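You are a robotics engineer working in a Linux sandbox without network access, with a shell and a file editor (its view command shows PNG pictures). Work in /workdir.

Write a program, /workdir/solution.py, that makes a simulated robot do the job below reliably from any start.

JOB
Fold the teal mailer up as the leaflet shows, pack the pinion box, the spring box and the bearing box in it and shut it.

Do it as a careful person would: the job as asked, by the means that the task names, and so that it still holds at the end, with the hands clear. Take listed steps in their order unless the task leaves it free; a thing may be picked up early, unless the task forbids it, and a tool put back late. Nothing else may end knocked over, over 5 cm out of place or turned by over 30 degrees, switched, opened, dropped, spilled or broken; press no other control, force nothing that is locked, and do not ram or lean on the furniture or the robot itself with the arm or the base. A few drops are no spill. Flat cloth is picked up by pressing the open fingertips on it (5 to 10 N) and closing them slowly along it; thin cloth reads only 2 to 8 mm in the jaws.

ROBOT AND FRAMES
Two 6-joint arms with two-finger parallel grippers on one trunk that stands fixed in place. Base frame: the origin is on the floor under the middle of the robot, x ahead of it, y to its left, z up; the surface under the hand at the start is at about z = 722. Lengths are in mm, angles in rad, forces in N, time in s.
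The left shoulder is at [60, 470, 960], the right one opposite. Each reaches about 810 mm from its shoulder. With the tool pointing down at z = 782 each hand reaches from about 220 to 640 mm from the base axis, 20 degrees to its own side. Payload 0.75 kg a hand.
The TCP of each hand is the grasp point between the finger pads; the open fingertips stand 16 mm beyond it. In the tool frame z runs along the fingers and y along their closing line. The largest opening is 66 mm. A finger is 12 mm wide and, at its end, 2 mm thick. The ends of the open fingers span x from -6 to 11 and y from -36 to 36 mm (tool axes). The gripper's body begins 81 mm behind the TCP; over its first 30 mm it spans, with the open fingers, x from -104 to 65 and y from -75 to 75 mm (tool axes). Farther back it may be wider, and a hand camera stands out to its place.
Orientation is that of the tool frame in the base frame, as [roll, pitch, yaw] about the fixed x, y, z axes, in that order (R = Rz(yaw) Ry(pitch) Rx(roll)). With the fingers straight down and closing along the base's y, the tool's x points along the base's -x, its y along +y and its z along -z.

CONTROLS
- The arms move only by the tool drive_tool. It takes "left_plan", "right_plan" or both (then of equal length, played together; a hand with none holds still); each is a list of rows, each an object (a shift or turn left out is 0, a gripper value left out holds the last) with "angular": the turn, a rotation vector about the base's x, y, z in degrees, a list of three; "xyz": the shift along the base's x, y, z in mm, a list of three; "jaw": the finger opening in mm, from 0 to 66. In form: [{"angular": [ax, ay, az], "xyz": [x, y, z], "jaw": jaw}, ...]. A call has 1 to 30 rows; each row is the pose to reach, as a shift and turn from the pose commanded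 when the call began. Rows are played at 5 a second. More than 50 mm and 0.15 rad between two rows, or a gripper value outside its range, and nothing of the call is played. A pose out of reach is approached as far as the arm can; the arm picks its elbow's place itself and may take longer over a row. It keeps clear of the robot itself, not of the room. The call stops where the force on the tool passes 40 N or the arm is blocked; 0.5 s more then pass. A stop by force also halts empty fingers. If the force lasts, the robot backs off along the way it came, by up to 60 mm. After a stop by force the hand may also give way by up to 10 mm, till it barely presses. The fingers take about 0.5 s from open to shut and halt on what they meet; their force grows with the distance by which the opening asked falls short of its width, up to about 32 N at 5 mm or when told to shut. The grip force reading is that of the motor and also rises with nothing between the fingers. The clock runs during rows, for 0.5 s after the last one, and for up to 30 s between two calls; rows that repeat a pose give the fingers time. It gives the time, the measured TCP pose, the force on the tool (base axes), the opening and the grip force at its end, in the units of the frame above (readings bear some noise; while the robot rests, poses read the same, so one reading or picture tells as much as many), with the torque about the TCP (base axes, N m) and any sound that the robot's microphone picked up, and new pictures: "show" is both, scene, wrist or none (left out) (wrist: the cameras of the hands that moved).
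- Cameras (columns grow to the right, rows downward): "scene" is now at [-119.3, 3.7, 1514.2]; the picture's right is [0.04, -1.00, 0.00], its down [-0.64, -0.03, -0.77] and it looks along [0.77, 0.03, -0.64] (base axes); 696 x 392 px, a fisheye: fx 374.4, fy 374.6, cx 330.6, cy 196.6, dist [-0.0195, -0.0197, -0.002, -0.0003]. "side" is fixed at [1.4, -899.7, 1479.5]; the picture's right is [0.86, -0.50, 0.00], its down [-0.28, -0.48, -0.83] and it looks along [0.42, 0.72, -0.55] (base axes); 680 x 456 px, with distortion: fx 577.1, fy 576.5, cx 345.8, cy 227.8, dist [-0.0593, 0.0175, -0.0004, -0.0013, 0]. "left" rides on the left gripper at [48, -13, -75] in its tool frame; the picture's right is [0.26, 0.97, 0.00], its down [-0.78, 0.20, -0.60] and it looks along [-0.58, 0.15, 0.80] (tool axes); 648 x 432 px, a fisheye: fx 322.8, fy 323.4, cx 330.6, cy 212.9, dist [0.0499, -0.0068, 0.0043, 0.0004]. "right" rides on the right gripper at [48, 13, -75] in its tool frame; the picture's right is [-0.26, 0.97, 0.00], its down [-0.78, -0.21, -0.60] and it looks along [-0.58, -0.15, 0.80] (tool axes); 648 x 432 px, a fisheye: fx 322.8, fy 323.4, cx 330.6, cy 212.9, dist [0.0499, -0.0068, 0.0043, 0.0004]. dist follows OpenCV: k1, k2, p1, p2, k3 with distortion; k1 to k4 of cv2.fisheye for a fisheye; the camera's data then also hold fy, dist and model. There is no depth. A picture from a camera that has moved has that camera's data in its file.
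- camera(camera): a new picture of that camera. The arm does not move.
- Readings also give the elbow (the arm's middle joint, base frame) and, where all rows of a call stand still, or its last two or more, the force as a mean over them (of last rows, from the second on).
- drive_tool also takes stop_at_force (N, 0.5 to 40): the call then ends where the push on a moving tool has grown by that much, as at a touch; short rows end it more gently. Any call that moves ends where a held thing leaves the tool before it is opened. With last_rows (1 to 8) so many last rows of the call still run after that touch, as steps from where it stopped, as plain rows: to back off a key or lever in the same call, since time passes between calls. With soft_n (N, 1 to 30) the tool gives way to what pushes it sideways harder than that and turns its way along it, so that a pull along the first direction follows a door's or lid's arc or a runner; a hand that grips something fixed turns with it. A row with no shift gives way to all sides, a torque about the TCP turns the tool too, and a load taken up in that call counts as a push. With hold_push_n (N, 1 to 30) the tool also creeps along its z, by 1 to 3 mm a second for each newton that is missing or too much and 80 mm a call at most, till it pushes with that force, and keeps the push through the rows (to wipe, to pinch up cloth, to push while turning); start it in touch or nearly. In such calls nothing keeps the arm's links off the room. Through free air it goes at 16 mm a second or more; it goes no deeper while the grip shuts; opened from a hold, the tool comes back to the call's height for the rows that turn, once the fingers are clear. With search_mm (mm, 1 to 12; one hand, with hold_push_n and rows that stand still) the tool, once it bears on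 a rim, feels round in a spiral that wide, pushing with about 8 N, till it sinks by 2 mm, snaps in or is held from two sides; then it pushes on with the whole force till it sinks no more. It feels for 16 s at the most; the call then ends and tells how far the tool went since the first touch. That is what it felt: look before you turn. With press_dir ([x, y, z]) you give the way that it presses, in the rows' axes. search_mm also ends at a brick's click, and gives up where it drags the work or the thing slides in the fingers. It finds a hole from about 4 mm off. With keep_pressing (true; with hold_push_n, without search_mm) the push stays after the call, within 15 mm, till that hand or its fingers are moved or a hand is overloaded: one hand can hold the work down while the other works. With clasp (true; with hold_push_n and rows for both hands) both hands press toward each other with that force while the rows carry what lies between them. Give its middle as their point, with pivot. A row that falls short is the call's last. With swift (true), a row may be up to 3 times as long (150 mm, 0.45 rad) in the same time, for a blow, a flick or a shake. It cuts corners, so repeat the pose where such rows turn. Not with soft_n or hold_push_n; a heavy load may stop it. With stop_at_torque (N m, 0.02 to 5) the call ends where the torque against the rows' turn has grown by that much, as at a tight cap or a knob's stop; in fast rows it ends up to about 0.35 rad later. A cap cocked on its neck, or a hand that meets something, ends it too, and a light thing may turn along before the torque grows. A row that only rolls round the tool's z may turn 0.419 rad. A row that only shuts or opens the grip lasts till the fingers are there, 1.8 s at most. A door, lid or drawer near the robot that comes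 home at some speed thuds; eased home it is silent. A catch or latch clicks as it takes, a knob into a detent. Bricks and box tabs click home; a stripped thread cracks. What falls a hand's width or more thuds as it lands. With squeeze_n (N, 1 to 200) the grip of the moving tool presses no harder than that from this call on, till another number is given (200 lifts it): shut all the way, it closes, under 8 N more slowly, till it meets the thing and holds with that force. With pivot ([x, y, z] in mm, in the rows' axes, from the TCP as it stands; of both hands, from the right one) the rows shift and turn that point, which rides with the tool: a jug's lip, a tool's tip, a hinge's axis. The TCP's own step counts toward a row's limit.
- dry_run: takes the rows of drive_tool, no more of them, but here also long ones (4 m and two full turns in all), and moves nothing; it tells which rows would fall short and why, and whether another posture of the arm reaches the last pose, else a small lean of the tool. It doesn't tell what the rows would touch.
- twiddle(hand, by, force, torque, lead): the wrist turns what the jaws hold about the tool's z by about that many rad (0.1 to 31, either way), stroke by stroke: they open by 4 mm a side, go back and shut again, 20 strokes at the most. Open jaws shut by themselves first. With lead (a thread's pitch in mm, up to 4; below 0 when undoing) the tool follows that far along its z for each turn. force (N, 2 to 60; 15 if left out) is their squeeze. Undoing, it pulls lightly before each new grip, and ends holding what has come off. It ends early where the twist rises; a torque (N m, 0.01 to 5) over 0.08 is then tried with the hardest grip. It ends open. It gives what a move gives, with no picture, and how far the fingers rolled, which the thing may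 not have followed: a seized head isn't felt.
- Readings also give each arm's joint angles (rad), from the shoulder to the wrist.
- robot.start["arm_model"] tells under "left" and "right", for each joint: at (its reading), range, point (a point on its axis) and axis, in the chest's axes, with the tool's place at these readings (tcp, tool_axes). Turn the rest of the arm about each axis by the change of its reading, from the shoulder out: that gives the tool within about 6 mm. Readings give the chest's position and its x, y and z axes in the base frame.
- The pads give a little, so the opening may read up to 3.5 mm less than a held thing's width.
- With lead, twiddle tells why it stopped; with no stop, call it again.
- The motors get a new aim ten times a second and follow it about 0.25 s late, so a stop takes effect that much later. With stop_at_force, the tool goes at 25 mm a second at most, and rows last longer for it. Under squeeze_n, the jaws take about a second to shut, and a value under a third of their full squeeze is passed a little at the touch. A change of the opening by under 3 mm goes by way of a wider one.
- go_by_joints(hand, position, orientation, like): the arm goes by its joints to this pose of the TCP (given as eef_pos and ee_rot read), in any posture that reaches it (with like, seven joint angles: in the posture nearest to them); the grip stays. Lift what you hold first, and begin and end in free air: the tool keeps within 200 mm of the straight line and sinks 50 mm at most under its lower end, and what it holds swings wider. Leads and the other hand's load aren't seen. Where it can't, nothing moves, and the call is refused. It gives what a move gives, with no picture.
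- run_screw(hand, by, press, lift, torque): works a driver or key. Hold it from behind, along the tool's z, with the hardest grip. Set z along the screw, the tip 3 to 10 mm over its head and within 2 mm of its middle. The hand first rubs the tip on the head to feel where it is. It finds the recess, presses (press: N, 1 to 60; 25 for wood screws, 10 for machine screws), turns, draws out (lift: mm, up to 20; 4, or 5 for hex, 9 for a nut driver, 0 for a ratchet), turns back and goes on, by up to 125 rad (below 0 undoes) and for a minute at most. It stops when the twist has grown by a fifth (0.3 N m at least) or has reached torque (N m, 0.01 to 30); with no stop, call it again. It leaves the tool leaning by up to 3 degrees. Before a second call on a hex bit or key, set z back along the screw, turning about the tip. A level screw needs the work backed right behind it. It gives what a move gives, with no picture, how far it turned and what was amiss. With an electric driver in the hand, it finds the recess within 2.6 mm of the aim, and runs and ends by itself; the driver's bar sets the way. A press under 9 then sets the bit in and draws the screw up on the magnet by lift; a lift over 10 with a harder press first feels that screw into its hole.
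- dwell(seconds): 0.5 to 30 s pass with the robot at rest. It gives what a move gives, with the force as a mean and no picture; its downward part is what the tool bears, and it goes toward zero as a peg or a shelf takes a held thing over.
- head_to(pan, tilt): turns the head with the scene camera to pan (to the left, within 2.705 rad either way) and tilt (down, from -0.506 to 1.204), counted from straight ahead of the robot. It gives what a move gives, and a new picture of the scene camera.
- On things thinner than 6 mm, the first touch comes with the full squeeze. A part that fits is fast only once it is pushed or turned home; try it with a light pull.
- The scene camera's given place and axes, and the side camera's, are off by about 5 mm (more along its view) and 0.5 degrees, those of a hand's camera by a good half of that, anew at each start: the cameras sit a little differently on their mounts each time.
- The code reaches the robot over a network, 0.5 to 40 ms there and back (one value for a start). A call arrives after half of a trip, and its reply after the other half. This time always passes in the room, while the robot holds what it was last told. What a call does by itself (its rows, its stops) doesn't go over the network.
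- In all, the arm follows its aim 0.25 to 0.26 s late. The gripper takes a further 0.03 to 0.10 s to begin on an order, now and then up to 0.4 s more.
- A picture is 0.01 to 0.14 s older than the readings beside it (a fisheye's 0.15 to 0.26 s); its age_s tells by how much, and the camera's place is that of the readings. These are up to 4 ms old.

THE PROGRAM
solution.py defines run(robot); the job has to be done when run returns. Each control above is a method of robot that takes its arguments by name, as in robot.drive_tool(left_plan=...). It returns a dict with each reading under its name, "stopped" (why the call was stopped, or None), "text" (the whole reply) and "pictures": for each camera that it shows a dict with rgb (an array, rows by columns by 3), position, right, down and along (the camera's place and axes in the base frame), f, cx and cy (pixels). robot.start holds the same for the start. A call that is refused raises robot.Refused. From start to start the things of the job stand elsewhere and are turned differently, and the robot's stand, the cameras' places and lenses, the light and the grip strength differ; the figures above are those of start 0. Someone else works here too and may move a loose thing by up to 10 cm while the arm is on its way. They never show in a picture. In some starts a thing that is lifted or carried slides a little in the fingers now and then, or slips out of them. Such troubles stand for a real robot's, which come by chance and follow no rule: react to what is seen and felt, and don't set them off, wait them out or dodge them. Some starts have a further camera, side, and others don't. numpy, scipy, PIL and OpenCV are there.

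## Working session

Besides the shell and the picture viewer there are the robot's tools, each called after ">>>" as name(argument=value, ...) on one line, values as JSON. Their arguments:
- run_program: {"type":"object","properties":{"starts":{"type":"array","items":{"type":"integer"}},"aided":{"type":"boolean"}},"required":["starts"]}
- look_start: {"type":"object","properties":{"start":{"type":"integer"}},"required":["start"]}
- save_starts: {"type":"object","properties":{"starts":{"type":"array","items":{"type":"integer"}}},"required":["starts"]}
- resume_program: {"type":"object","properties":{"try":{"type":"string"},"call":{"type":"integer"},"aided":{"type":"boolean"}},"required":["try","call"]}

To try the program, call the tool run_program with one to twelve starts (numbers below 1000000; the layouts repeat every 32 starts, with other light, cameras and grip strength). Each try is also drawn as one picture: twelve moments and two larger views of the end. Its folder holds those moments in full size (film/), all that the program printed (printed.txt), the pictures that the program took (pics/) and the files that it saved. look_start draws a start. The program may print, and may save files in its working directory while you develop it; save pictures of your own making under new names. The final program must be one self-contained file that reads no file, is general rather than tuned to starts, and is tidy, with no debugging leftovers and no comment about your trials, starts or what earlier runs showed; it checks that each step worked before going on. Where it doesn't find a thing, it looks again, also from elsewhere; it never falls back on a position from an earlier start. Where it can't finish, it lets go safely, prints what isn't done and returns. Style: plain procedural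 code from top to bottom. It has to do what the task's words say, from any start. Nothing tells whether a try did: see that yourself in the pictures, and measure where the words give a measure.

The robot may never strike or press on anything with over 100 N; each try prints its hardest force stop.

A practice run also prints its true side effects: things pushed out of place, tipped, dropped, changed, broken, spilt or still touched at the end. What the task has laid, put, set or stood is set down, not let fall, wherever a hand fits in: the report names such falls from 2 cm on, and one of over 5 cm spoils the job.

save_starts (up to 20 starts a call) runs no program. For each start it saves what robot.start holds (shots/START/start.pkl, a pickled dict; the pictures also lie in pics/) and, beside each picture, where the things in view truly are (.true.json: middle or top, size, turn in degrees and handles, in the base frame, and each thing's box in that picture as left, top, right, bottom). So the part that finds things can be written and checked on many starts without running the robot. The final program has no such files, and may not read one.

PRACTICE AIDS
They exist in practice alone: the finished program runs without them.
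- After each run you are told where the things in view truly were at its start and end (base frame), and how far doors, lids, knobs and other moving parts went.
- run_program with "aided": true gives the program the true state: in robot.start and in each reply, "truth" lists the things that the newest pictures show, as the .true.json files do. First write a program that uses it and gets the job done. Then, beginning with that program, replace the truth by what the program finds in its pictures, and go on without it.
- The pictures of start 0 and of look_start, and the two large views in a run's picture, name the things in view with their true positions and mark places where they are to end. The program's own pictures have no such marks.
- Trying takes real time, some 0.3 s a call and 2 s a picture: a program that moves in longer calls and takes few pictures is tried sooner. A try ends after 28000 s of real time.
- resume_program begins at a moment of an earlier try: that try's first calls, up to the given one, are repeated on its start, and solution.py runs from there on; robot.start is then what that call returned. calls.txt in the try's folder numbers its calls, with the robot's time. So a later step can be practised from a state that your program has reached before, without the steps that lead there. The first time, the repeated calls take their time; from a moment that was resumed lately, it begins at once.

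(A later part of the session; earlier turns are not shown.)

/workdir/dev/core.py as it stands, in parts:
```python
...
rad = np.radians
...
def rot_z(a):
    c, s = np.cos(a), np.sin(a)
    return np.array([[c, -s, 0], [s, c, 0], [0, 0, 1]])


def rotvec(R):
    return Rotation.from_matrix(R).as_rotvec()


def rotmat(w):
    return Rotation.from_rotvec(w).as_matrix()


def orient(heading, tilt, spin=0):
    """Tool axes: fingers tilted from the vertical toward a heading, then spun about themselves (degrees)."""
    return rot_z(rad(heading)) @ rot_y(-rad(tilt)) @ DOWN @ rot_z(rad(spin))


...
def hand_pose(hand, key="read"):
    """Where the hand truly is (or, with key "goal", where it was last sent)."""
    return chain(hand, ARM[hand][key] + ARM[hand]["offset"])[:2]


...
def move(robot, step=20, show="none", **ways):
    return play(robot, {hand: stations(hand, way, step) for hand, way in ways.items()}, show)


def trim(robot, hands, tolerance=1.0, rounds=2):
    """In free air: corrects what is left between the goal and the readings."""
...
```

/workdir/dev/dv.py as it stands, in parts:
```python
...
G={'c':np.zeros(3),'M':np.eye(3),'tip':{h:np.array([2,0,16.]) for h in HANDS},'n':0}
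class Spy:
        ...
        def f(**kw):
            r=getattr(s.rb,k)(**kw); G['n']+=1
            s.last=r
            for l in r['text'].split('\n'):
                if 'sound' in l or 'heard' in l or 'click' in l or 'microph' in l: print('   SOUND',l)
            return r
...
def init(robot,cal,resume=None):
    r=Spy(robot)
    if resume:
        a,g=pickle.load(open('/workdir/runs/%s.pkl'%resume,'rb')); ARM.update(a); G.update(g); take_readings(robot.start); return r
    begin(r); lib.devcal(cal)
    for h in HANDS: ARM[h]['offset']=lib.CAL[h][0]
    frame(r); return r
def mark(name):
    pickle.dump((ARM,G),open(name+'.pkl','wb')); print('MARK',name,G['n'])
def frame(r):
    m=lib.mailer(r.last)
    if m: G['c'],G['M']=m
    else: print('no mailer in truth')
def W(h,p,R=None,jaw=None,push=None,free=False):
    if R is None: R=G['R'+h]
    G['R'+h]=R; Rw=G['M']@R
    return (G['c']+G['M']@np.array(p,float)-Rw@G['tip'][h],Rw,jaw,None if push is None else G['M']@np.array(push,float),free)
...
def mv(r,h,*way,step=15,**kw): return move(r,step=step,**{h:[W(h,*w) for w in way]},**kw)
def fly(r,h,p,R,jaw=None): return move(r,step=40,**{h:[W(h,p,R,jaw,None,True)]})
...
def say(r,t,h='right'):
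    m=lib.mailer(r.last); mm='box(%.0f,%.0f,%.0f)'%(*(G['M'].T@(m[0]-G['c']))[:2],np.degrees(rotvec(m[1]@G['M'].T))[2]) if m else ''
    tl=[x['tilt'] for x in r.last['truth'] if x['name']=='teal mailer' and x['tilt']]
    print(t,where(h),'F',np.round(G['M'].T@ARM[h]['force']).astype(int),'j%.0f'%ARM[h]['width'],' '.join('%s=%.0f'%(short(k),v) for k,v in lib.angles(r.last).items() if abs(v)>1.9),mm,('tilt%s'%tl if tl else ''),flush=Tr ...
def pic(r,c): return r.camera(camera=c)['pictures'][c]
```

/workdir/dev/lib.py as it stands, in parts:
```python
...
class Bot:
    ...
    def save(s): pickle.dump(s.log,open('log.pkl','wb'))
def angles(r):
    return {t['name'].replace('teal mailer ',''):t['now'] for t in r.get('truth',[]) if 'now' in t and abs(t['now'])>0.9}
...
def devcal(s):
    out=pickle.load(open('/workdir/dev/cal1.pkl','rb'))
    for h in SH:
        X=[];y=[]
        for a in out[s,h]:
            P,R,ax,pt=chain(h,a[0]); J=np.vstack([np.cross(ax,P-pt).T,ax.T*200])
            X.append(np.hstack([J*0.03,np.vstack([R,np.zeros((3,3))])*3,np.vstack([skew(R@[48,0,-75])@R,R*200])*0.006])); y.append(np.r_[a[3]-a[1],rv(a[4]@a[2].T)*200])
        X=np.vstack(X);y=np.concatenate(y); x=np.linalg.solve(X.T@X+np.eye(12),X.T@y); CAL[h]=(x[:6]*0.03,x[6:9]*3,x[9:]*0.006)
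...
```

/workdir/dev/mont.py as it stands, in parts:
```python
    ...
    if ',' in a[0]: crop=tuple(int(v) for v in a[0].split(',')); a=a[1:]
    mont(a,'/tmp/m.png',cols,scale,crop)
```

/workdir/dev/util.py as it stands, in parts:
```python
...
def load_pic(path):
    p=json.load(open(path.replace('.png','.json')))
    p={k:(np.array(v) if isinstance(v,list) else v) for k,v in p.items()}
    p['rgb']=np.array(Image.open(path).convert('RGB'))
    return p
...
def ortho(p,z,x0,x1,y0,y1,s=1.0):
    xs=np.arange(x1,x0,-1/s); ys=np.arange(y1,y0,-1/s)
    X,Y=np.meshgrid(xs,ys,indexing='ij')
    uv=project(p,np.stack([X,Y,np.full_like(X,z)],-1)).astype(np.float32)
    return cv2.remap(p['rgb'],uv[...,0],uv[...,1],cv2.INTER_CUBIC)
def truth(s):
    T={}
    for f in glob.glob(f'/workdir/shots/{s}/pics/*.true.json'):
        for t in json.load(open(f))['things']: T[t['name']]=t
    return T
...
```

>>> resume_program(try="013_start7", call=70, aided=true)

```text
start 7: the program ran to its end; ended at 417 s after 21 calls; force stops 0; side effects: mailer left side is still touched; picture: runs/015_start7/film.png
truly, at the start (base frame, mm): teal mailer middle [361.0, 133.0, 723.0], turned -87.0 degrees; pinion box middle [329.0, -163.0, 734.0], turned -90.0 degrees; teal mailer inside top [365.0, 134.0, 725.0], turned -87.0 degrees; spring box middle [409.0, -164.0, 734.0], turned -90.0 degrees; bearing box middle [487.0, -165.0, 734.0], turned -90.0 degrees; order tray middle [409.0, -164.0, 728.0], turned -90.0 degrees; teal mailer right inner wall middle [372.0, -47.0, 723.0], turned to -0.0 degrees (shut 90.0, open 0.0); green club t-shirt middle [417.0, -344.0, 748.0], its own corners (two of the hem, then the upper outer ends) [[523.0, -395.0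, 724.0], [429.0, -300.0, 724.0], [426.0, -331.0, 728.0], [461.0, -433.0, 723.0]], the middle of its top edge [351.0, -328.0, 726.0], 22% lying open; teal mailer right wall top middle [370.0, -14.0, 723.0], turned to -0.0 degrees (shut 90.0, open 0.0); teal mailer right outer wall middle [368.0, 20.0, 723.0], turned to -0.0 degrees (shut 90.0, open 0.0); teal mailer front wall middle [280.0, 129.0, 723.0], turned to 0.0 degrees (shut 90.0, open 0.0); teal mailer right back ear middle [448.0, 36.0, 723.0], turned to 0.0 degrees (shut 90.0, open 0.0); teal mailer right front ear middle [287.0, 27.0, 723.0], turned to -0.0 degrees (shut 90.0, open 0.0); teal mailer left front ear middle [275.0, 231.0, 723.0], turned to -0.0 degrees (shut 90.0, open 0.0); teal mailer back wall middle [443.0, 138.0, 723.0], turned to -0.0 degrees (shut 90.0, open 0.0); teal mailer left outer wall middle [355.0, 247.0, 723.0], turned to -0.0 degrees (shut 90.0, open 0.0)
truly, at the end (base frame, mm): teal mailer middle [398.0, 149.0, 723.0], turned -72.0 degrees; pinion box middle [329.0, -163.0, 734.0], turned -90.0 degrees; teal mailer inside top [401.0, 151.0, 725.0], turned -72.0 degrees; spring box middle [409.0, -164.0, 734.0], turned -90.0 degrees; bearing box middle [487.0, -165.0, 734.0], turned -90.0 degrees; teal mailer left outer wall middle [362.0, 258.0, 723.0], turned to -0.1 degrees (shut 90.0, open 0.0); teal mailer left wall top middle [352.0, 290.0, 723.0], turned to 1.2 degrees (shut 90.0, open 0.0); teal mailer right wall top middle [426.0, 61.0, 787.0], turned to 0.6 degrees (shut 90.0, open 0.0); teal mailer left inner wall middle [341.0, 321.0, 724.0], turned to -0.0 degrees (shut 90.0, open 0.0); teal mailer right outer wall middle [425.0, 66.0, 754.0], turned to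 81.6 degrees (shut 90.0, open 0.0); teal mailer right inner wall middle [427.0, 58.0, 820.0], turned to 1.7 degrees (shut 90.0, open 0.0); teal mailer left front ear middle [289.0, 222.0, 724.0], turned to 1.1 degrees (shut 90.0, open 0.0); teal mailer left back ear middle [442.0, 272.0, 724.0], turned to 1.1 degrees (shut 90.0, open 0.0); teal mailer right front ear middle [353.0, 27.0, 724.0], turned to 0.3 degrees (shut 90.0, open 0.0); teal mailer right back ear middle [506.0, 77.0, 724.0], turned to 0.2 degrees (shut 90.0, open 0.0); teal mailer front wall middle [320.0, 124.0, 724.0], turned to 0.0 degrees (shut 90.0, open 0.0)
truly, parts that move: teal mailer right inner wall turns from 90 (shut) to 0 (open) degrees: -0 at the start, -0 to 1.9 on the way, 1.7 at the end; teal mailer right wall top turns from 90 (shut) to 0 (open) degrees: -0 at the start, -0 to 0.8 on the way, 0.6 at the end; teal mailer right outer wall turns from 90 (shut) to 0 (open) degrees: -0 at the start, -0 to 139.7 on the way, 81.6 at the end; teal mailer front wall turns from 90 (shut) to 0 (open) degrees: 0 at the start, 0 to 0 on the way, 0 at the end; teal mailer right back ear turns from 90 (shut) to 0 (open) degrees: 0 at the start, 0 to 0.3 on the way, 0.2 at the end; teal mailer right front ear turns from 90 (shut) to 0 (open) degrees: -0 at the start, -0 to 0.3 on the way, 0.3 at the end; teal mailer left front ear turns from 90 (shut) to 0 (open) degrees: -0 at the start, -0 to 1.3 on the way, 1.1 at the end; teal mailer back wall turns from 90 (shut) to 0 (open) degrees: -0 at the start, -0 to -0 on the way, -0 at the end
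in138 [ -1.1 -50.7  38.6] F [-10  -9   7] j0 ROW=139 box(0,0,0) 
back after 0 [  -4.9 -137.1   35. ] F [ 9  6 -7] j0 ROW=80 box(0,0,0) 
in138 [ -1.1 -51.4  38.8] F [-8 -8  6] j0 ROW=138 box(0,0,0) 
back after 10 [  -5.5 -139.    35.2] F [ 8  5 -7] j0 ROW=80 box(1,-0,1) 
in138 [ -1.1 -50.4  38.8] F [-10  -9   7] j0 ROW=139 box(1,-0,1) 
back after 30 [  -5.6 -137.9   35.3] F [ 9  5 -8] j0 ROW=82 box(1,-0,1) 
in138 [ -1.4 -51.   38.7] F [-9 -9  6] j0 ROW=139 box(1,-1,1) 
back after 30 [  -6.1 -136.7   35.8] F [ 9  6 -7] j0 ROW=82 box(2,-2,1) 
in138 [ -0.7 -51.3  39.5] F [-10  -9   6] j0 ROW=138 box(2,-2,1) 
back after 0 [  -5.4 -136.9   35. ] F [ 9  5 -7] j0 ROW=82 box(2,-2,1) 
in138 [ -0.4 -51.7  38.4] F [-9 -8  8] j0 ROW=139 box(2,-2,1) 
back after 0 [  -4.7 -137.    34.8] F [ 9  5 -8] j0 ROW=82 box(2,-2,1) 
in110 [ -2.9 -68.9  50.2] F [-10  -8   4] j0 ROW=115 box(2,-2,1) tilt[1]
back after 30 [  -5.9 -137.5   35. ] F [ 8  5 -8] j0 ROW=82 box(2,-2,1) 
later [  -5.9 -137.5   35. ] F [ 8  5 -8] j0 ROW=82 box(2,-2,1) 
later [  -5.9 -137.5   35. ] F [ 8  5 -8] j0 ROW=82 box(2,-3,1) 
MARK a 91
```

```bash
cd /workdir
cat > /tmp/lay.py <<'E'
import sys; sys.path.insert(0,'/workdir/dev')
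from util import *; from flat import HALF
ims=[]
for s in range(32):
    T=truth(s); p=load_pic(f'/workdir/shots/{s}/pics/000_scene.png'); sc=0.27
    im=np.ascontiguousarray(ortho(p,722,120,800,-330,600,sc))
    px=lambda P:np.round(np.c_[(600-P[:,1])*sc,(800-P[:,0])*sc]).astype(np.int32)
    m=T['teal mailer']; a=np.radians(m['yaw']+90); R=np.array([[np.cos(a),-np.sin(a)],[np.sin(a),np.cos(a)]])
    H=np.array(HALF); H=np.r_[H,H[::-1]*[1,-1]]
    cv2.polylines(im,[px(H@R.T+m['centre'][:2])],True,(0,255,255),1)
    if 'order tray' in T:
        t=T['order tray']; a=np.radians(t['yaw']); R=np.array([[np.cos(a),-np.sin(a)],[np.sin(a),np.cos(a)]])
        cv2.polylines(im,[px(np.array([[50,125],[-50,125],[-50,-125],[50,-125]])@R.T+t['centre'][:2])],True,(255,255,255),1)
    cv2.putText(im,'%d:%d'%(s,m['yaw']+90),(2,12),0,0.45,(255,0,0),1); ims.append(im)
ims+= [ims[0]*0]*4
Image.fromarray(np.vstack([np.hstack(ims[i:i+6]) for i in range(0,36,6)])).save('/tmp/m.png')
E
python3 /tmp/lay.py
```

```text
(no output)
```

View /tmp/m.png

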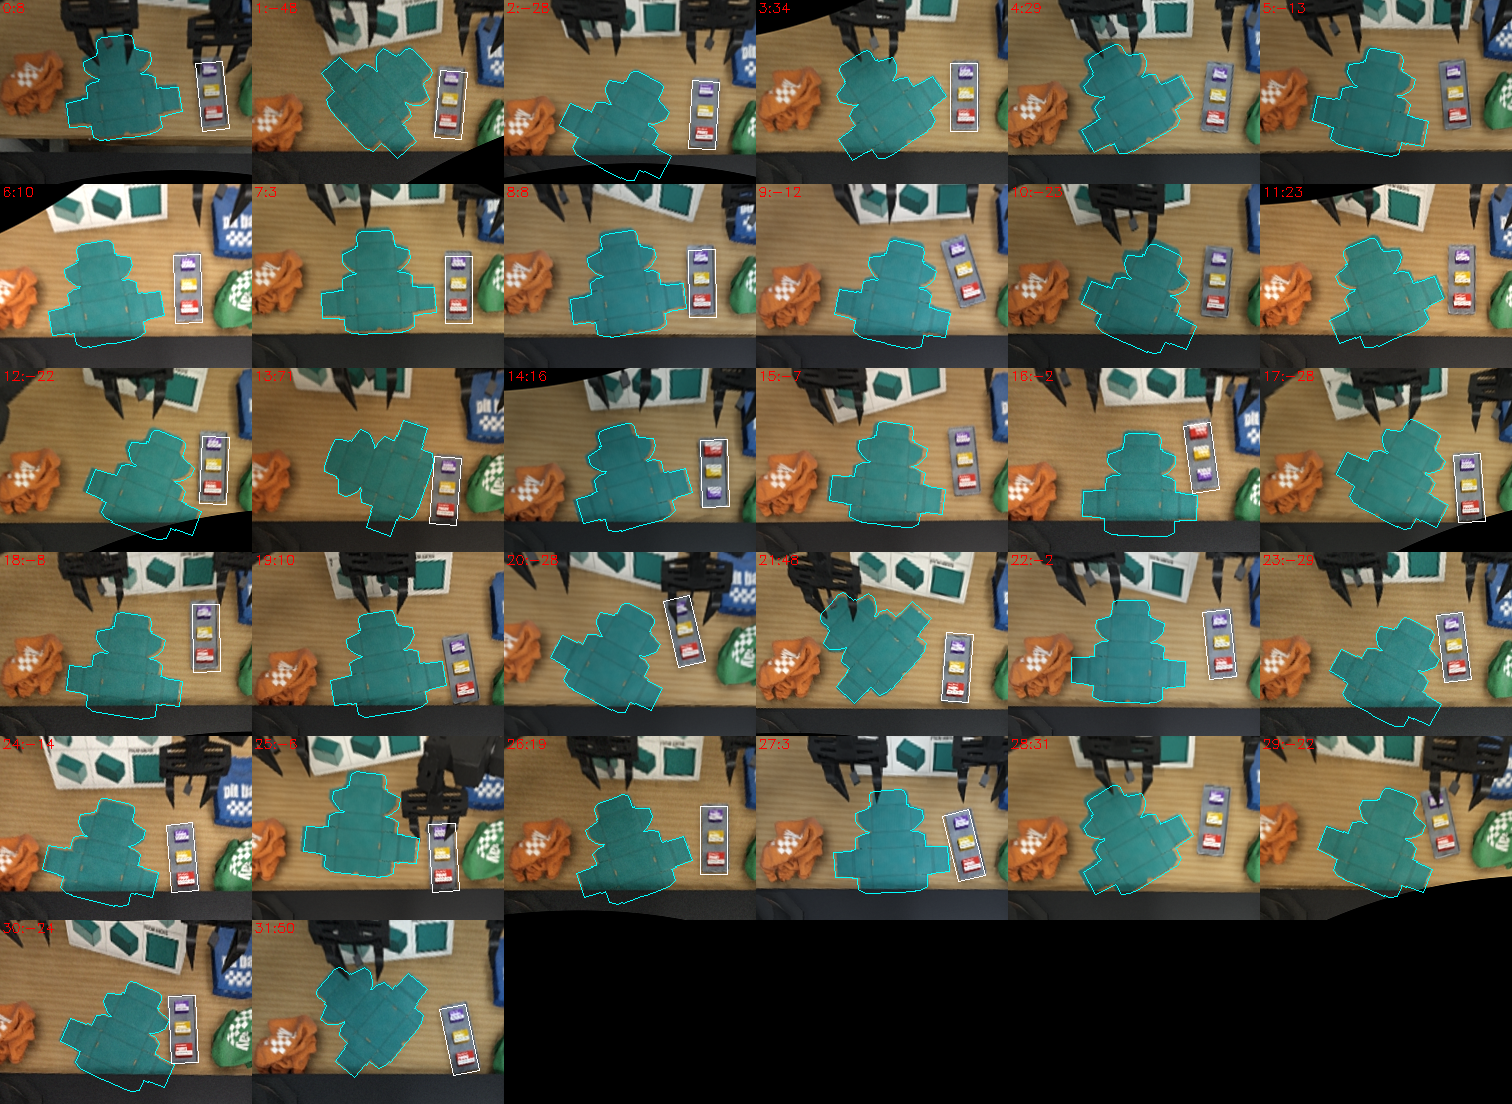

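```bash
cd /workdir; cat > solution.py <<'E'
import sys; sys.path.insert(0,'/workdir/dev')
from dv import *
def run(robot):
    r=init(robot,7)
    fly(r,'right',[0,-330,200],orient(70,20,0))
    G['tip']['left']=np.array([2,0,16.])
    fly(r,'left',[0,0,60],orient(0,0,0),60)
    mv(r,'left',([0,0,4],),([0,0,3],None,None,[0,0,-8]),step=8); say(r,'press','left')
    c0=G['c'].copy(); M0=G['M'].copy()
    G['c']=np.array([375.,150,722]); G['M']=rot_z(rad(35))
    mv(r,'left',([0,0,3],None,None,[0,0,-8]),step=8); say(r,'dragged','left')
    mv(r,'left',([0,0,60],),step=15); r.head_to(pan=0.2,tilt=0.95); say(r,'off','left'); frame(r)
    fly(r,'right',[0,-152,60],orient(55,35,-30),60); 
    print(G['M'].T@hand_pose('right')[1])
    fly(r,'right',[0,-152,60],orient(90,40,0),60); 
    mv(r,'right',([0,-152,4],),([0,-152,3],None,None,[0,0,-14]),step=8); say(r,'hold')
    J=60; G['tip']['left']=np.array([2,-J/2,16])
    fly(r,'left',[-118,-30,60],orient(0,10,90),J)
    mv(r,'left',([-118,-30,6],)); trim(r,['left']); say(r,'pre','left'); mark('a')
    mv(r,'left',([-118,-30,0],None,None,[0,0,-2]),step=4); say(r,'down','left')
    mv(r,'left',([-112.5,-30,0],None,None,[3,0,-1]),step=3); say(r,'in','left')
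    for a in (5,10,20,30,40):
        mv(r,'left',([-51.5-61*np.cos(rad(a)),-30,61*np.sin(rad(a))],None,None,[4,0,0]),step=3); say(r,'up%d'%a,'left')
    mv(r,'left',([-120,-30,35],),step=5); say(r,'rel','left')
    pic(r,'side'); mark('b')
E
```

```text
(no output)
```

>>> run_program(starts=[7], aided=true)

```text
start 7: the program ran to its end; ended at 35 s after 22 calls; force stops 0; side effects: mailer right inner is still touched; picture: runs/016_start7/film.png
truly, at the start (base frame, mm): teal mailer middle [361.0, 133.0, 723.0], turned -87.0 degrees; pinion box middle [329.0, -163.0, 734.0], turned -90.0 degrees; teal mailer inside top [365.0, 134.0, 725.0], turned -87.0 degrees; spring box middle [409.0, -164.0, 734.0], turned -90.0 degrees; bearing box middle [487.0, -165.0, 734.0], turned -90.0 degrees; order tray middle [409.0, -164.0, 728.0], turned -90.0 degrees; teal mailer right inner wall middle [372.0, -47.0, 723.0], turned to -0.0 degrees (shut 90.0, open 0.0); green club t-shirt middle [417.0, -344.0, 748.0], its own corners (two of the hem, then the upper outer ends) [[523.0, -395.0, 724.0], [429.0, -300.0, 724.0], [426.0, -331.0, 728.0], [461.0, -433.0, 723.0]], the middle of its top edge [351.0, -328.0, 726.0], 22% lying open; teal mailer right wall top middle [370.0, -14.0, 723.0], turned to -0.0 degrees (shut 90.0, open 0.0); teal mailer right outer wall middle [368.0, 20.0, 723.0], turned to -0.0 degrees (shut 90.0, open 0.0); teal mailer front wall middle [280.0, 129.0, 723.0], turned to 0.0 degrees (shut 90.0, open 0.0); teal mailer right back ear middle [448.0, 36.0, 723.0], turned to 0.0 degrees (shut 90.0, open 0.0); teal mailer right front ear middle [287.0, 27.0, 723.0], turned to -0.0 degrees (shut 90.0, open 0.0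); teal mailer left front ear middle [275.0, 231.0, 723.0], turned to -0.0 degrees (shut 90.0, open 0.0); teal mailer back wall middle [443.0, 138.0, 723.0], turned to -0.0 degrees (shut 90.0, open 0.0); teal mailer left outer wall middle [355.0, 247.0, 723.0], turned to -0.0 degrees (shut 90.0, open 0.0)
truly, at the end (base frame, mm): teal mailer middle [365.0, 140.0, 724.0], turned -86.0 degrees; pinion box middle [329.0, -163.0, 734.0], turned -90.0 degrees; teal mailer inside top [368.0, 140.0, 725.0], turned -86.0 degrees; spring box middle [409.0, -164.0, 734.0], turned -90.0 degrees; bearing box middle [487.0, -165.0, 734.0], turned -90.0 degrees; teal mailer right wall top middle [374.0, -8.0, 723.0], turned to -0.9 degrees (shut 90.0, open 0.0); teal mailer right inner wall middle [377.0, -41.0, 723.0], turned to 1.1 degrees (shut 90.0, open 0.0); teal mailer right outer wall middle [372.0, 26.0, 724.0], turned to -0.1 degrees (shut 90.0, open 0.0); teal mailer front wall middle [283.0, 134.0, 724.0], turned to 1.1 degrees (shut 90.0, open 0.0); teal mailer right front ear middle [291.0, 32.0, 724.0], turned to 0.0 degrees (shut 90.0, open 0.0); teal mailer right back ear middle [452.0, 43.0, 724.0], turned to 0.1 degrees (shut 90.0, open 0.0); teal mailer left front ear middle [277.0, 237.0, 724.0], turned to -0.0 degrees (shut 90.0, open 0.0); order tray middle [409.0, -164.0, 728.0], turned -90.0 degrees; teal mailer right lid wing middle [533.0, 57.0, 724.0], turned to 0.1 degrees (shut 90.0, open 0.0); teal mailer back wall middle [446.0, 145.0, 724.0], turned to 0.1 degrees (shut 90.0, open 0.0); teal mailer left outer wall middle [357.0, 254.0, 724.0], turned to 0.2 degrees (shut 90.0, open 0.0)
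truly, parts that move: teal mailer right inner wall turns from 90 (shut) to 0 (open) degrees: -0 at the start, -0 to 1.5 on the way, 1.1 at the end; teal mailer right wall top turns from 90 (shut) to 0 (open) degrees: -0 at the start, -0.9 to 0.9 on the way, -0.9 at the end; teal mailer right outer wall turns from 90 (shut) to 0 (open) degrees: -0 at the start, -0.9 to -0 on the way, -0.1 at the end; teal mailer front wall turns from 90 (shut) to 0 (open) degrees: 0 at the start, 0 to 2.2 on the way, 1.1 at the end; teal mailer right back ear turns from 90 (shut) to 0 (open) degrees: 0 at the start, 0 to 0.1 on the way, 0.1 at the end; teal mailer right front ear turns from 90 (shut) to 0 (open) degrees: -0 at the start, -0 to -0 on the way, 0 at the end; teal mailer left front ear turns from 90 (shut) to 0 (open) degrees: -0 at the start, -0 to -0 on the way, -0 at the end; teal mailer back wall turns from 90 (shut) to 0 (open) degrees: -0 at the start, -0 to 0.1 on the way, 0.1 at the end
press [-0.1  1.5  3.4] F [-2  3 15] j59  box(1,-0,0) 
dragged [-7.1 -1.   3.7] F [-1 -5 -2] j60  box(-17,-5,-31) 
off [-0.1  1.8 58.3] F [ 0  1 -4] j60  box(-16,-4,-31) 
[[ 0.  -0.9  0.3]
 [-0.9  0.1  0.5]
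 [-0.5 -0.3 -0.8]]
hold [   1.2 -151.2    7.5] F [-10  -9  24] j60  box(0,1,0) 
pre [-117.9  -30.     5.5] F [ 2 -5 -5] j60  box(0,2,0) 
MARK a 13
down [-117.1  -30.4    0.9] F [-1  3  6] j60  box(0,2,0) 
in [-112.7  -29.6    1.1] F [-5  8  3] j60  box(0,2,0) 
up5 [-112.2  -29.6    7.1] F [-2 -1 -6] j60 FW=2 box(0,2,0) tilt[1]
up10 [-106.4  -30.4   13.9] F [ 1 -1 -5] j60  box(0,2,0) 
up20 [-104.2  -29.6   23.3] F [-2 -1 -6] j60  box(0,2,0) 
up30 [-99.4 -29.4  32.6] F [-1  1 -6] j60  box(0,2,0) 
up40 [-94.2 -29.8  41.7] F [-2  1 -6] j60  box(0,2,0) 
rel [-118.   -31.    36.2] F [ 5 -8 -4] j60  box(1,2,0) 
MARK b 22
```

```bash
cd /workdir; cat > solution.py <<'E'
import sys; sys.path.insert(0,'/workdir/dev')
from dv import *
def run(robot):
    r=init(robot,7,'016_start7/a')
    for N,st in ((4,15),(8,15)):
        frame(r)
        mv(r,'left',([-118,-30,4],),([-118,-30,0],None,None,[0,0,-2]),step=6); say(r,'down','left')
        mv(r,'left',([-112.5,-30,0],None,None,[N,0,-1]),step=3); say(r,'in','left')
        mv(r,'left',*[([-51.5-61*np.cos(rad(a)),-30,61*np.sin(rad(a))],None,None,[N,0,0]) for a in (13,26)],step=st); say(r,'up','left')
        r.dwell(seconds=1); say(r,'wait','left')
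        mv(r,'left',([-122,-30,28],),step=15); say(r,'rel','left')
        if lib.angles(r.last).get('front wall',0)>8: break
    mark('a')
    mv(r,'left',([-122,-30,80],),step=25)
    mv(r,'right',([0,-152,40],),step=15); frame(r)
    G['tip']['left']=np.array([2,0,16.])
    fly(r,'left',[0,0,80],orient(0,0,0),60)
    for N in (10,20):
        frame(r)
        mv(r,'left',([0,0,8],),([0,0,3],None,None,[0,0,-N]),step=8); say(r,'press','left')
        for k in (1,2):
            mv(r,'left',([0,15*k,3],None,None,[0,0,-N]),step=8); say(r,'drag','left')
        for k in (1,2):
            mv(r,'left',([0,30,3],orient(10*k,0,0),None,[0,0,-N]),step=8); say(r,'turn','left')
        mv(r,'left',([0,30,20],orient(0,0,0)),step=8)
E
```

```text
(no output)
```

>>> resume_program(try="016_start7", call=13, aided=true)

```text
start 7: the program ran to its end; ended at 58 s after 25 calls; force stops 0; side effects: none; picture: runs/017_start7/film.png
truly, at the start (base frame, mm): teal mailer middle [361.0, 133.0, 723.0], turned -87.0 degrees; pinion box middle [329.0, -163.0, 734.0], turned -90.0 degrees; teal mailer inside top [365.0, 134.0, 725.0], turned -87.0 degrees; spring box middle [409.0, -164.0, 734.0], turned -90.0 degrees; bearing box middle [487.0, -165.0, 734.0], turned -90.0 degrees; order tray middle [409.0, -164.0, 728.0], turned -90.0 degrees; teal mailer right inner wall middle [372.0, -47.0, 723.0], turned to -0.0 degrees (shut 90.0, open 0.0); green club t-shirt middle [417.0, -344.0, 748.0], its own corners (two of the hem, then the upper outer ends) [[523.0, -395.0, 724.0], [429.0, -300.0, 724.0], [426.0, -331.0, 728.0], [461.0, -433.0, 723.0]], the middle of its top edge [351.0, -328.0, 726.0], 22% lying open; teal mailer right wall top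 middle [370.0, -14.0, 723.0], turned to -0.0 degrees (shut 90.0, open 0.0); teal mailer right outer wall middle [368.0, 20.0, 723.0], turned to -0.0 degrees (shut 90.0, open 0.0); teal mailer front wall middle [280.0, 129.0, 723.0], turned to 0.0 degrees (shut 90.0, open 0.0); teal mailer right back ear middle [448.0, 36.0, 723.0], turned to 0.0 degrees (shut 90.0, open 0.0); teal mailer right front ear middle [287.0, 27.0, 723.0], turned to -0.0 degrees (shut 90.0, open 0.0); teal mailer left front ear middle [275.0, 231.0, 723.0], turned to -0.0 degrees (shut 90.0, open 0.0); teal mailer back wall middle [443.0, 138.0, 723.0], turned to -0.0 degrees (shut 90.0, open 0.0); teal mailer left outer wall middle [355.0, 247.0, 723.0], turned to -0.0 degrees (shut 90.0, open 0.0)
truly, at the end (base frame, mm): teal mailer middle [365.0, 174.0, 724.0], turned -88.0 degrees; pinion box middle [329.0, -163.0, 734.0], turned -90.0 degrees; teal mailer inside top [369.0, 174.0, 725.0], turned -88.0 degrees; spring box middle [409.0, -164.0, 734.0], turned -90.0 degrees; bearing box middle [487.0, -165.0, 734.0], turned -90.0 degrees; teal mailer right inner wall middle [371.0, -7.0, 724.0], turned to 0.2 degrees (shut 90.0, open 0.0); teal mailer right wall top middle [370.0, 26.0, 724.0], turned to -0.2 degrees (shut 90.0, open 0.0); teal mailer back wall middle [447.0, 177.0, 723.0], turned to 0.0 degrees (shut 90.0, open 0.0); teal mailer front wall middle [283.0, 172.0, 724.0], turned to 0.7 degrees (shut 90.0, open 0.0); teal mailer right outer wall middle [369.0, 60.0, 724.0], turned to 0.0 degrees (shut 90.0, open 0.0); teal mailer left outer wall middle [361.0, 288.0, 724.0], turned to 0.1 degrees (shut 90.0, open 0.0); teal mailer left back ear middle [442.0, 279.0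, 724.0], turned to 0.2 degrees (shut 90.0, open 0.0); teal mailer left front ear middle [281.0, 274.0, 724.0], turned to 0.1 degrees (shut 90.0, open 0.0); teal mailer right back ear middle [449.0, 74.0, 724.0], turned to 0.3 degrees (shut 90.0, open 0.0); teal mailer right front ear middle [288.0, 69.0, 724.0], turned to 0.1 degrees (shut 90.0, open 0.0); teal mailer left wall top middle [360.0, 322.0, 724.0], turned to -0.0 degrees (shut 90.0, open 0.0)
truly, parts that move: teal mailer right inner wall turns from 90 (shut) to 0 (open) degrees: -0 at the start, -0 to 6.2 on the way, 0.2 at the end; teal mailer right wall top turns from 90 (shut) to 0 (open) degrees: -0 at the start, -0.9 to 5.4 on the way, -0.2 at the end; teal mailer right outer wall turns from 90 (shut) to 0 (open) degrees: -0 at the start, -1 to 0.2 on the way, 0 at the end; teal mailer front wall turns from 90 (shut) to 0 (open) degrees: 0 at the start, 0 to 3.9 on the way, 0.7 at the end; teal mailer right back ear turns from 90 (shut) to 0 (open) degrees: 0 at the start, 0 to 0.3 on the way, 0.3 at the end; teal mailer right front ear turns from 90 (shut) to 0 (open) degrees: -0 at the start, -0 to 0.1 on the way, 0.1 at the end; teal mailer left front ear turns from 90 (shut) to 0 (open) degrees: -0 at the start, -0.1 to 0.1 on the way, 0.1 at the end; teal mailer back wall turns from 90 (shut) to 0 (open) degrees: -0 at the start, -0.1 to -0 on the way, 0 at the end
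down [-119.1  -29.5    1. ] F [-1  1  6] j60  box(0,0,0) 
in [-112.4  -29.5    1.4] F [-5  6  3] j60  box(0,0,0) 
up [-101.1  -29.1   30.4] F [-1  1 -5] j60  box(1,-0,0) 
wait [-101.1  -29.1   30.4] F [-1  1 -5] j60  box(1,-0,0) 
rel [-121.2  -30.8   29.8] F [ 4 -9 -5] j60  box(1,-0,0) 
down [-118.4  -29.5    0.9] F [-5  9  7] j60  box(0,0,0) 
in [-112.7  -29.6    1.2] F [-8  8  3] j60  box(0,0,0) 
up [-111.   -31.1   26.4] F [-6  2 -8] j61 RWT=5 RIW=6 FW=4 box(2,-2,-1) tilt[10]
wait [-111.   -31.1   26.4] F [-6  2 -8] j61 RWT=5 RIW=6 FW=4 box(2,-2,-1) tilt[11]
rel [-121.6  -30.    29.4] F [ 4 -8 -4] j60  box(2,1,-1) 
MARK a 23
press [-1.8  0.9  3.6] F [-5  5 16] j60  box(0,0,0) 
drag [-3.1 10.6  3.5] F [  4 -10   3] j60  box(-1,6,-1) 
drag [-3.7 25.6  3.4] F [ 6 -9 -2] j60  box(-1,16,-1) 
turn [-4.5 27.9  3.5] F [ 2 -6  3] j60  box(2,18,-1) 
turn [-4.1 27.9  3.4] F [ 3 -6  4] j60  box(6,19,0) 
press [-2.4  3.6  3.4] F [-6  8 28] j58  box(0,0,0) 
drag [-4.4  9.7  3.4] F [  4 -10  10] j59  box(-1,2,-1) 
drag [-6.3 22.3  3.3] F [  3 -11   9] j60  box(-1,11,-1) 
turn [-2.  26.9  3.4] F [ 6 -9  9] j59  box(-2,12,-1) 
turn [-6.7 27.1  3.4] F [-1 -3 12] j60  box(-2,13,-1)
```

```bash
cd /workdir
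cat > solution.py <<'E'
import sys; sys.path.insert(0,'/workdir/dev')
from dv import *
def clamp(r,h,hinge,L,heading,top,N=15):
    """hinge: xy on hinge line; flap lies opposite to heading"""
    d=np.array([np.cos(rad(heading)),np.sin(rad(heading)),0]); H=np.r_[hinge,3.]
    def w(far,z,t,J,push=None,free=False):
        G['tip'][h]=np.array([2,J/2,16]); return W(h,H+d*far+[0,0,z],orient(heading,t,90),J,push,free)
    f0=66-L-4
    move(r,step=40,**{h:[w(f0,60,2.2,66,None,True)]}); move(r,**{h:[w(f0,5,2.2,66)]}); trim(r,[h]); say(r,'pre',h)
    move(r,step=4,**{h:[w(f0,0,2.2,66),w(f0,0,2.2,66,[0,0,-N])]}); say(r,'press',h)
    move(r,step=4,**{h:[w(f0-2,0,2.2,60,[0,0,-N]),w(f0-5,0,2.2,56,[0,0,-N])]}); say(r,'clamp',h)
    for t in (-10,-20,-top):
        move(r,step=8,**{h:[w(f0-5+t/10,0,t,56+t/10,[0,0,-N])]}); say(r,'turn',h)
    pic(r,'side')
    move(r,step=8,**{h:[w(f0-5+t/10,0,t,66,[0,0,-N])]}); say(r,'open',h)
    move(r,step=15,**{h:[w(f0-8,15,t,66),w(f0-15,70,0,66)]}); say(r,'off',h)
def run(robot):
    r=init(robot,7,'017_start7/a')
    mv(r,'left',([-122,-30,80],),step=25)
    mv(r,'right',([0,-152,40],),([0,-260,120],),step=25); frame(r)
    clamp(r,'left',[-51.5,30],61,0,35); mark('a'); frame(r)
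    clamp(r,'left',[0+25,151.5],59.5,-90,35); mark('b')
E
```

```text
(no output)
```

>>> resume_program(try="017_start7", call=23, aided=true)

```text
start 7: the program crashed; ended at 51 s after 11 calls; force stops 0; side effects: mailer front is still touched; picture: runs/018_start7/film.png
truly, at the start (base frame, mm): teal mailer middle [361.0, 133.0, 723.0], turned -87.0 degrees; pinion box middle [329.0, -163.0, 734.0], turned -90.0 degrees; teal mailer inside top [365.0, 134.0, 725.0], turned -87.0 degrees; spring box middle [409.0, -164.0, 734.0], turned -90.0 degrees; bearing box middle [487.0, -165.0, 734.0], turned -90.0 degrees; order tray middle [409.0, -164.0, 728.0], turned -90.0 degrees; teal mailer right inner wall middle [372.0, -47.0, 723.0], turned to -0.0 degrees (shut 90.0, open 0.0); green club t-shirt middle [417.0, -344.0, 748.0], its own corners (two of the hem, then the upper outer ends) [[523.0, -395.0, 724.0], [429.0, -300.0, 724.0], [426.0, -331.0, 728.0], [461.0, -433.0, 723.0]], the middle of its top edge [351.0, -328.0, 726.0], 22% lying open; teal mailer right wall top middle [370.0, -14.0, 723.0], turned to -0.0 degrees (shut 90.0, open 0.0); teal mailer right outer wall middle [368.0, 20.0, 723.0], turned to -0.0 degrees (shut 90.0, open 0.0); teal mailer front wall middle [280.0, 129.0, 723.0], turned to 0.0 degrees (shut 90.0, open 0.0); teal mailer right back ear middle [448.0, 36.0, 723.0], turned to 0.0 degrees (shut 90.0, open 0.0); teal mailer right front ear middle [287.0, 27.0, 723.0], turned to -0.0 degrees (shut 90.0, open 0.0); teal mailer left front ear middle [275.0, 231.0, 723.0], turned to -0.0 degrees (shut 90.0, open 0.0); teal mailer back wall middle [443.0, 138.0, 723.0], turned to -0.0 degrees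 (shut 90.0, open 0.0); teal mailer left outer wall middle [355.0, 247.0, 723.0], turned to -0.0 degrees (shut 90.0, open 0.0)
truly, at the end (base frame, mm): teal mailer middle [364.0, 137.0, 724.0], turned -88.0 degrees; pinion box middle [329.0, -163.0, 734.0], turned -90.0 degrees; teal mailer inside top [368.0, 137.0, 725.0], turned -88.0 degrees; spring box middle [409.0, -164.0, 734.0], turned -90.0 degrees; bearing box middle [487.0, -165.0, 734.0], turned -90.0 degrees; teal mailer front wall middle [283.0, 134.0, 727.0], turned to 6.0 degrees (shut 90.0, open 0.0); teal mailer left front ear middle [280.0, 236.0, 726.0], turned to 0.1 degrees (shut 90.0, open 0.0); teal mailer left outer wall middle [359.0, 251.0, 724.0], turned to 0.8 degrees (shut 90.0, open 0.0); teal mailer right front ear middle [289.0, 31.0, 726.0], turned to 0.0 degrees (shut 90.0, open 0.0); order tray middle [409.0, -164.0, 728.0], turned -90.0 degrees; teal mailer left wall top middle [358.0, 285.0, 724.0], turned to -0.2 degrees (shut 90.0, open 0.0); teal mailer right inner wall middle [372.0, -44.0, 724.0], turned to 0.4 degrees (shut 90.0, open 0.0); teal mailer back wall middle [447.0, 141.0, 724.0], turned to -0.3 degrees (shut 90.0, open 0.0); teal mailer right outer wall middle [369.0, 23.0, 724.0], turned to 0.6 degrees (shut 90.0, open 0.0); teal mailer left inner wall middle [357.0, 318.0, 725.0], turned to -0.3 degrees (shut 90.0, open 0.0); teal mailer left back ear middle [440.0, 243.0, 724.0], turned to -0.0 degrees (shut 90.0, open 0.0)
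truly, parts that move: teal mailer right inner wall turns from 90 (shut) to 0 (open) degrees: -0 at the start, -0 to 6.2 on the way, 0.4 at the end; teal mailer right wall top turns from 90 (shut) to 0 (open) degrees: -0 at the start, -0.9 to 5.4 on the way, -0.5 at the end; teal mailer right outer wall turns from 90 (shut) to 0 (open) degrees: -0 at the start, -1 to 0.6 on the way, 0.6 at the end; teal mailer front wall turns from 90 (shut) to 0 (open) degrees: 0 at the start, 0 to 22.8 on the way, 6 at the end; teal mailer right back ear turns from 90 (shut) to 0 (open) degrees: 0 at the start, 0 to 0.2 on the way, 0.2 at the end; teal mailer right front ear turns from 90 (shut) to 0 (open) degrees: -0 at the start, -0 to -0 on the way, 0 at the end; teal mailer left front ear turns from 90 (shut) to 0 (open) degrees: -0 at the start, -0.1 to 0.1 on the way, 0.1 at the end; teal mailer back wall turns from 90 (shut) to 0 (open) degrees: -0 at the start, -0.3 to -0 on the way, -0.3 at the end
pre [-52.9  32.    6.6] F [ 0 -1 -5] j65  box(0,0,0) 
press [-51.5  30.    2.8] F [-4  7 20] j65  box(0,0,0) 
clamp [-55.3  29.7   2.9] F [ 2 -3 12] j60  box(0,0,0) 
turn [-55.9  29.9   3.4] F [-3  6 17] j59 FW=12 box(-0,-1,0) 
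turn [-56.2  30.    4.5] F [-4  4 17] j58 FW=23 box(-0,-1,0) 
Traceback (most recent call last):
  File "solution.py", line 21, in run
    clamp(r,'left',[-51.5,30],61,0,35); mark('a'); frame(r)
    ~~~~~^^^^^^^^^^^^^^^^^^^^^^^^^^^^^
  File "solution.py", line 13, in clamp
    move(r,step=8,**{h:[w(f0-5+t/10,0,t,56+t/10,[0,0,-N])]}); say(r,'turn',h)
    ~~~~^^^^^^^^^^^^^^^^^^^^^^^^^^^^^^^^^^^^^^^^^^^^^^^^^^^^
  File "/workdir/dev/core.py", line 190, in move
    return play(robot, {hand: stations(hand, way, step) for hand, way in ways.items()}, show)
  File "/workdir/dev/core.py", line 185, in play
    raise Trouble(reply["stopped"] or "a pose was out of reach")
core.Trouble: stopped in row 4 (left hand): the held thing left the tool; the commanded pose is now the measured one
```

```bash
cd /workdir
cat > dev/model.py <<'E'
from core import *

# ---------------------------------------------------------------- the mailer
# Its frame: x toward the lid, y to the left of that, the origin on the table under the middle of the base.
X, Y, Z = np.eye(3)
HINGES = {"front": ("base", -X, 51.5), "back": ("base", X, 51.5), "lid": ("back", X, 112.5), "tuck": ("lid", X, 212)}
for side, out in (("left", Y), ("right", -Y)):
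    HINGES.update({side + " front ear": ("front", out, 79.5), side + " back ear": ("back", out, 79.5),
                   side + " wing": ("lid", out, 72.5), side + " outer": ("base", out, 83.3),
                   side + " top": (side + " outer", out, 144.5), side + " inner": (side + " top", out, 151.5)})


def panel_frame(name, angles):
    """Turn and shift that take a panel from the flat blank to its folded place."""
    if name == "base":
        return np.eye(3), np.zeros(3)
    parent, out, distance = HINGES[name]
    R0, t0 = panel_frame(parent, angles)
    R, at = rotmat(np.cross(out, Z) * rad(angles.get(name, 0))), out * distance + 1.5 * Z
    return R0 @ R, t0 + R0 @ (at - R @ at)


def axes_from(along, closing):
    return np.column_stack([np.cross(closing, along), closing, along])
E
cat >> dev/dv.py <<'E'
from model import *
def T(h,p,R,jaw=None,push=None,free=False,y=0):
    G['tip'][h]=np.array([2,y,16.]); return W(h,p,R,jaw,push,free)
def safe(f,*a,**k):
    try: return f(*a,**k)
    except Trouble as e: print('   TROUBLE',e)
def clamp(r,h,name,across,L,top=35,N=14,flip=False):
    _,o,dist=HINGES[name]; H=o*dist+np.array(across,float)+3*Z; hd=np.degrees(np.arctan2(-o[1],-o[0])); J0=min(66,L+10); sg=-1 if flip else 1
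    def w(far,z,t,J,push=None,free=False): return T(h,H-o*far+z*Z,orient(hd,t,90*sg),J,push,free,sg*J/2)
    f0=J0-L-4; t0=np.degrees(2.4/J0); D=[0,0,-N]
    move(r,step=40,**{h:[w(f0,60,t0,J0,None,True),w(f0,6,t0,J0)]}); trim(r,[h])
    move(r,step=4,**{h:[w(f0,0,t0,J0),w(f0,0,t0,J0,D),w(f0-3,0,t0,J0-6,D),w(f0-6,0,t0,J0-12,D)]}); say(r,'clamp',h)
    safe(move,r,step=12,**{h:[w(f0-8,0,-top,J0-15,D)]}); say(r,'turn',h)
    move(r,step=15,**{h:[w(f0-4,3,-top,J0),w(f0-4,12,-top,J0)]}); say(r,'off',h)
def held(h,name,ang,p,gamma=0,jaw=0,push=None,free=False,flip=False):
    """tool lying in the panel's plane, tip at flat point p, leaning by gamma from the outward direction (ccw)"""
    R,t=panel_frame(name,ang); o=rot_z(rad(gamma))@HINGES[name][1]
    return T(h,R@np.array([*p,1.5])+t,R@axes_from(-o,-Z if flip else Z),jaw,push,free)
def scoop(h,name,across,L,flip=False,J=24):
    _,o,dist=HINGES[name]; H=o*dist+np.array(across,float); hd=np.degrees(np.arctan2(-o[1],-o[0])); sg=-1 if flip else 1
    def w(rr,z,t,J,push=None): return T(h,H+o*rr+z*Z,orient(hd,t,90*sg),J,push,False,-sg*max(J,3)/2)
    way=[w(L+8,25,10,50),w(L+6,10,45,J),w(L+4,2,45,J),w(L-9,2,45,J)]
    for a,j in ((15,J-4),(25,12),(35,6),(45,0)): way.append(w((L-12)*np.cos(rad(a)),(L-12)*np.sin(rad(a)),45,j))
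    return way
E
cat > solution.py <<'E'
import sys; sys.path.insert(0,'/workdir/dev')
from dv import *
def run(robot):
    r=init(robot,7); h='left'; E='left back ear'
    fly(r,'right',[0,-330,200],orient(70,20,0)); r.head_to(pan=0.2,tilt=0.95)
    clamp(r,h,E,[77,0,0],49.5); frame(r); mark('a')
    way=scoop(h,E,[77,0,0],49.5)
    move(r,step=15,left=way[:3]); say(r,'pre',h)
    move(r,step=6,left=way[3:4]); say(r,'under',h)
    move(r,step=6,left=way[4:]); say(r,'pinch',h); pic(r,'left')
    move(r,step=12,left=[held(h,E,{E:a},(77,117),push=[0,0,-2]) for a in (60,75,90)]); say(r,'ear90',h); mark('b')
    c0=G['c'].copy(); y0=rotvec(G['M'])[2]; way=[]
    for t in np.arange(1,5)/4:
        G['c']=c0+(np.array([375.,165,722])-c0)*t; G['M']=rot_z(y0+(rad(25)-y0)*t)
        way.append(held(h,E,{E:90},(77,117),push=[0,0,2]))
    move(r,step=12,left=way); say(r,'dragged',h); pic(r,'side')
    move(r,step=12,left=[held(h,E,{E:60},(77,117)),held(h,E,{E:55},(77,117),jaw=24)]); say(r,'open',h); frame(r); mark('c')
    move(r,step=12,left=[held(h,E,{E:55},(85,96),-45,jaw=24)]); say(r,'regrip',h)
    move(r,step=12,left=[held(h,E,{E:55},(85,96),-45,jaw=0)]); say(r,'shut',h); pic(r,'side')
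    for th,ep in ((15,52),(30,42),(60,15),(90,0),(115,-5),(135,-14),(143,-16),(90,0)):
        move(r,step=12,left=[held(h,E,{E:ep,'back':th},(85,96),-45,push=[0,0,-4])]); say(r,'wall%d'%th,h)
        if th==143: pic(r,'side')
    mark('d')
    move(r,step=12,left=[held(h,E,{E:0,'back':80},(85,96),-45,jaw=30),held(h,E,{E:0,'back':80},(135,146),-45,jaw=30)]); say(r,'rel',h); pic(r,'side'); mark('e')
E
```

```text
(no output)
```

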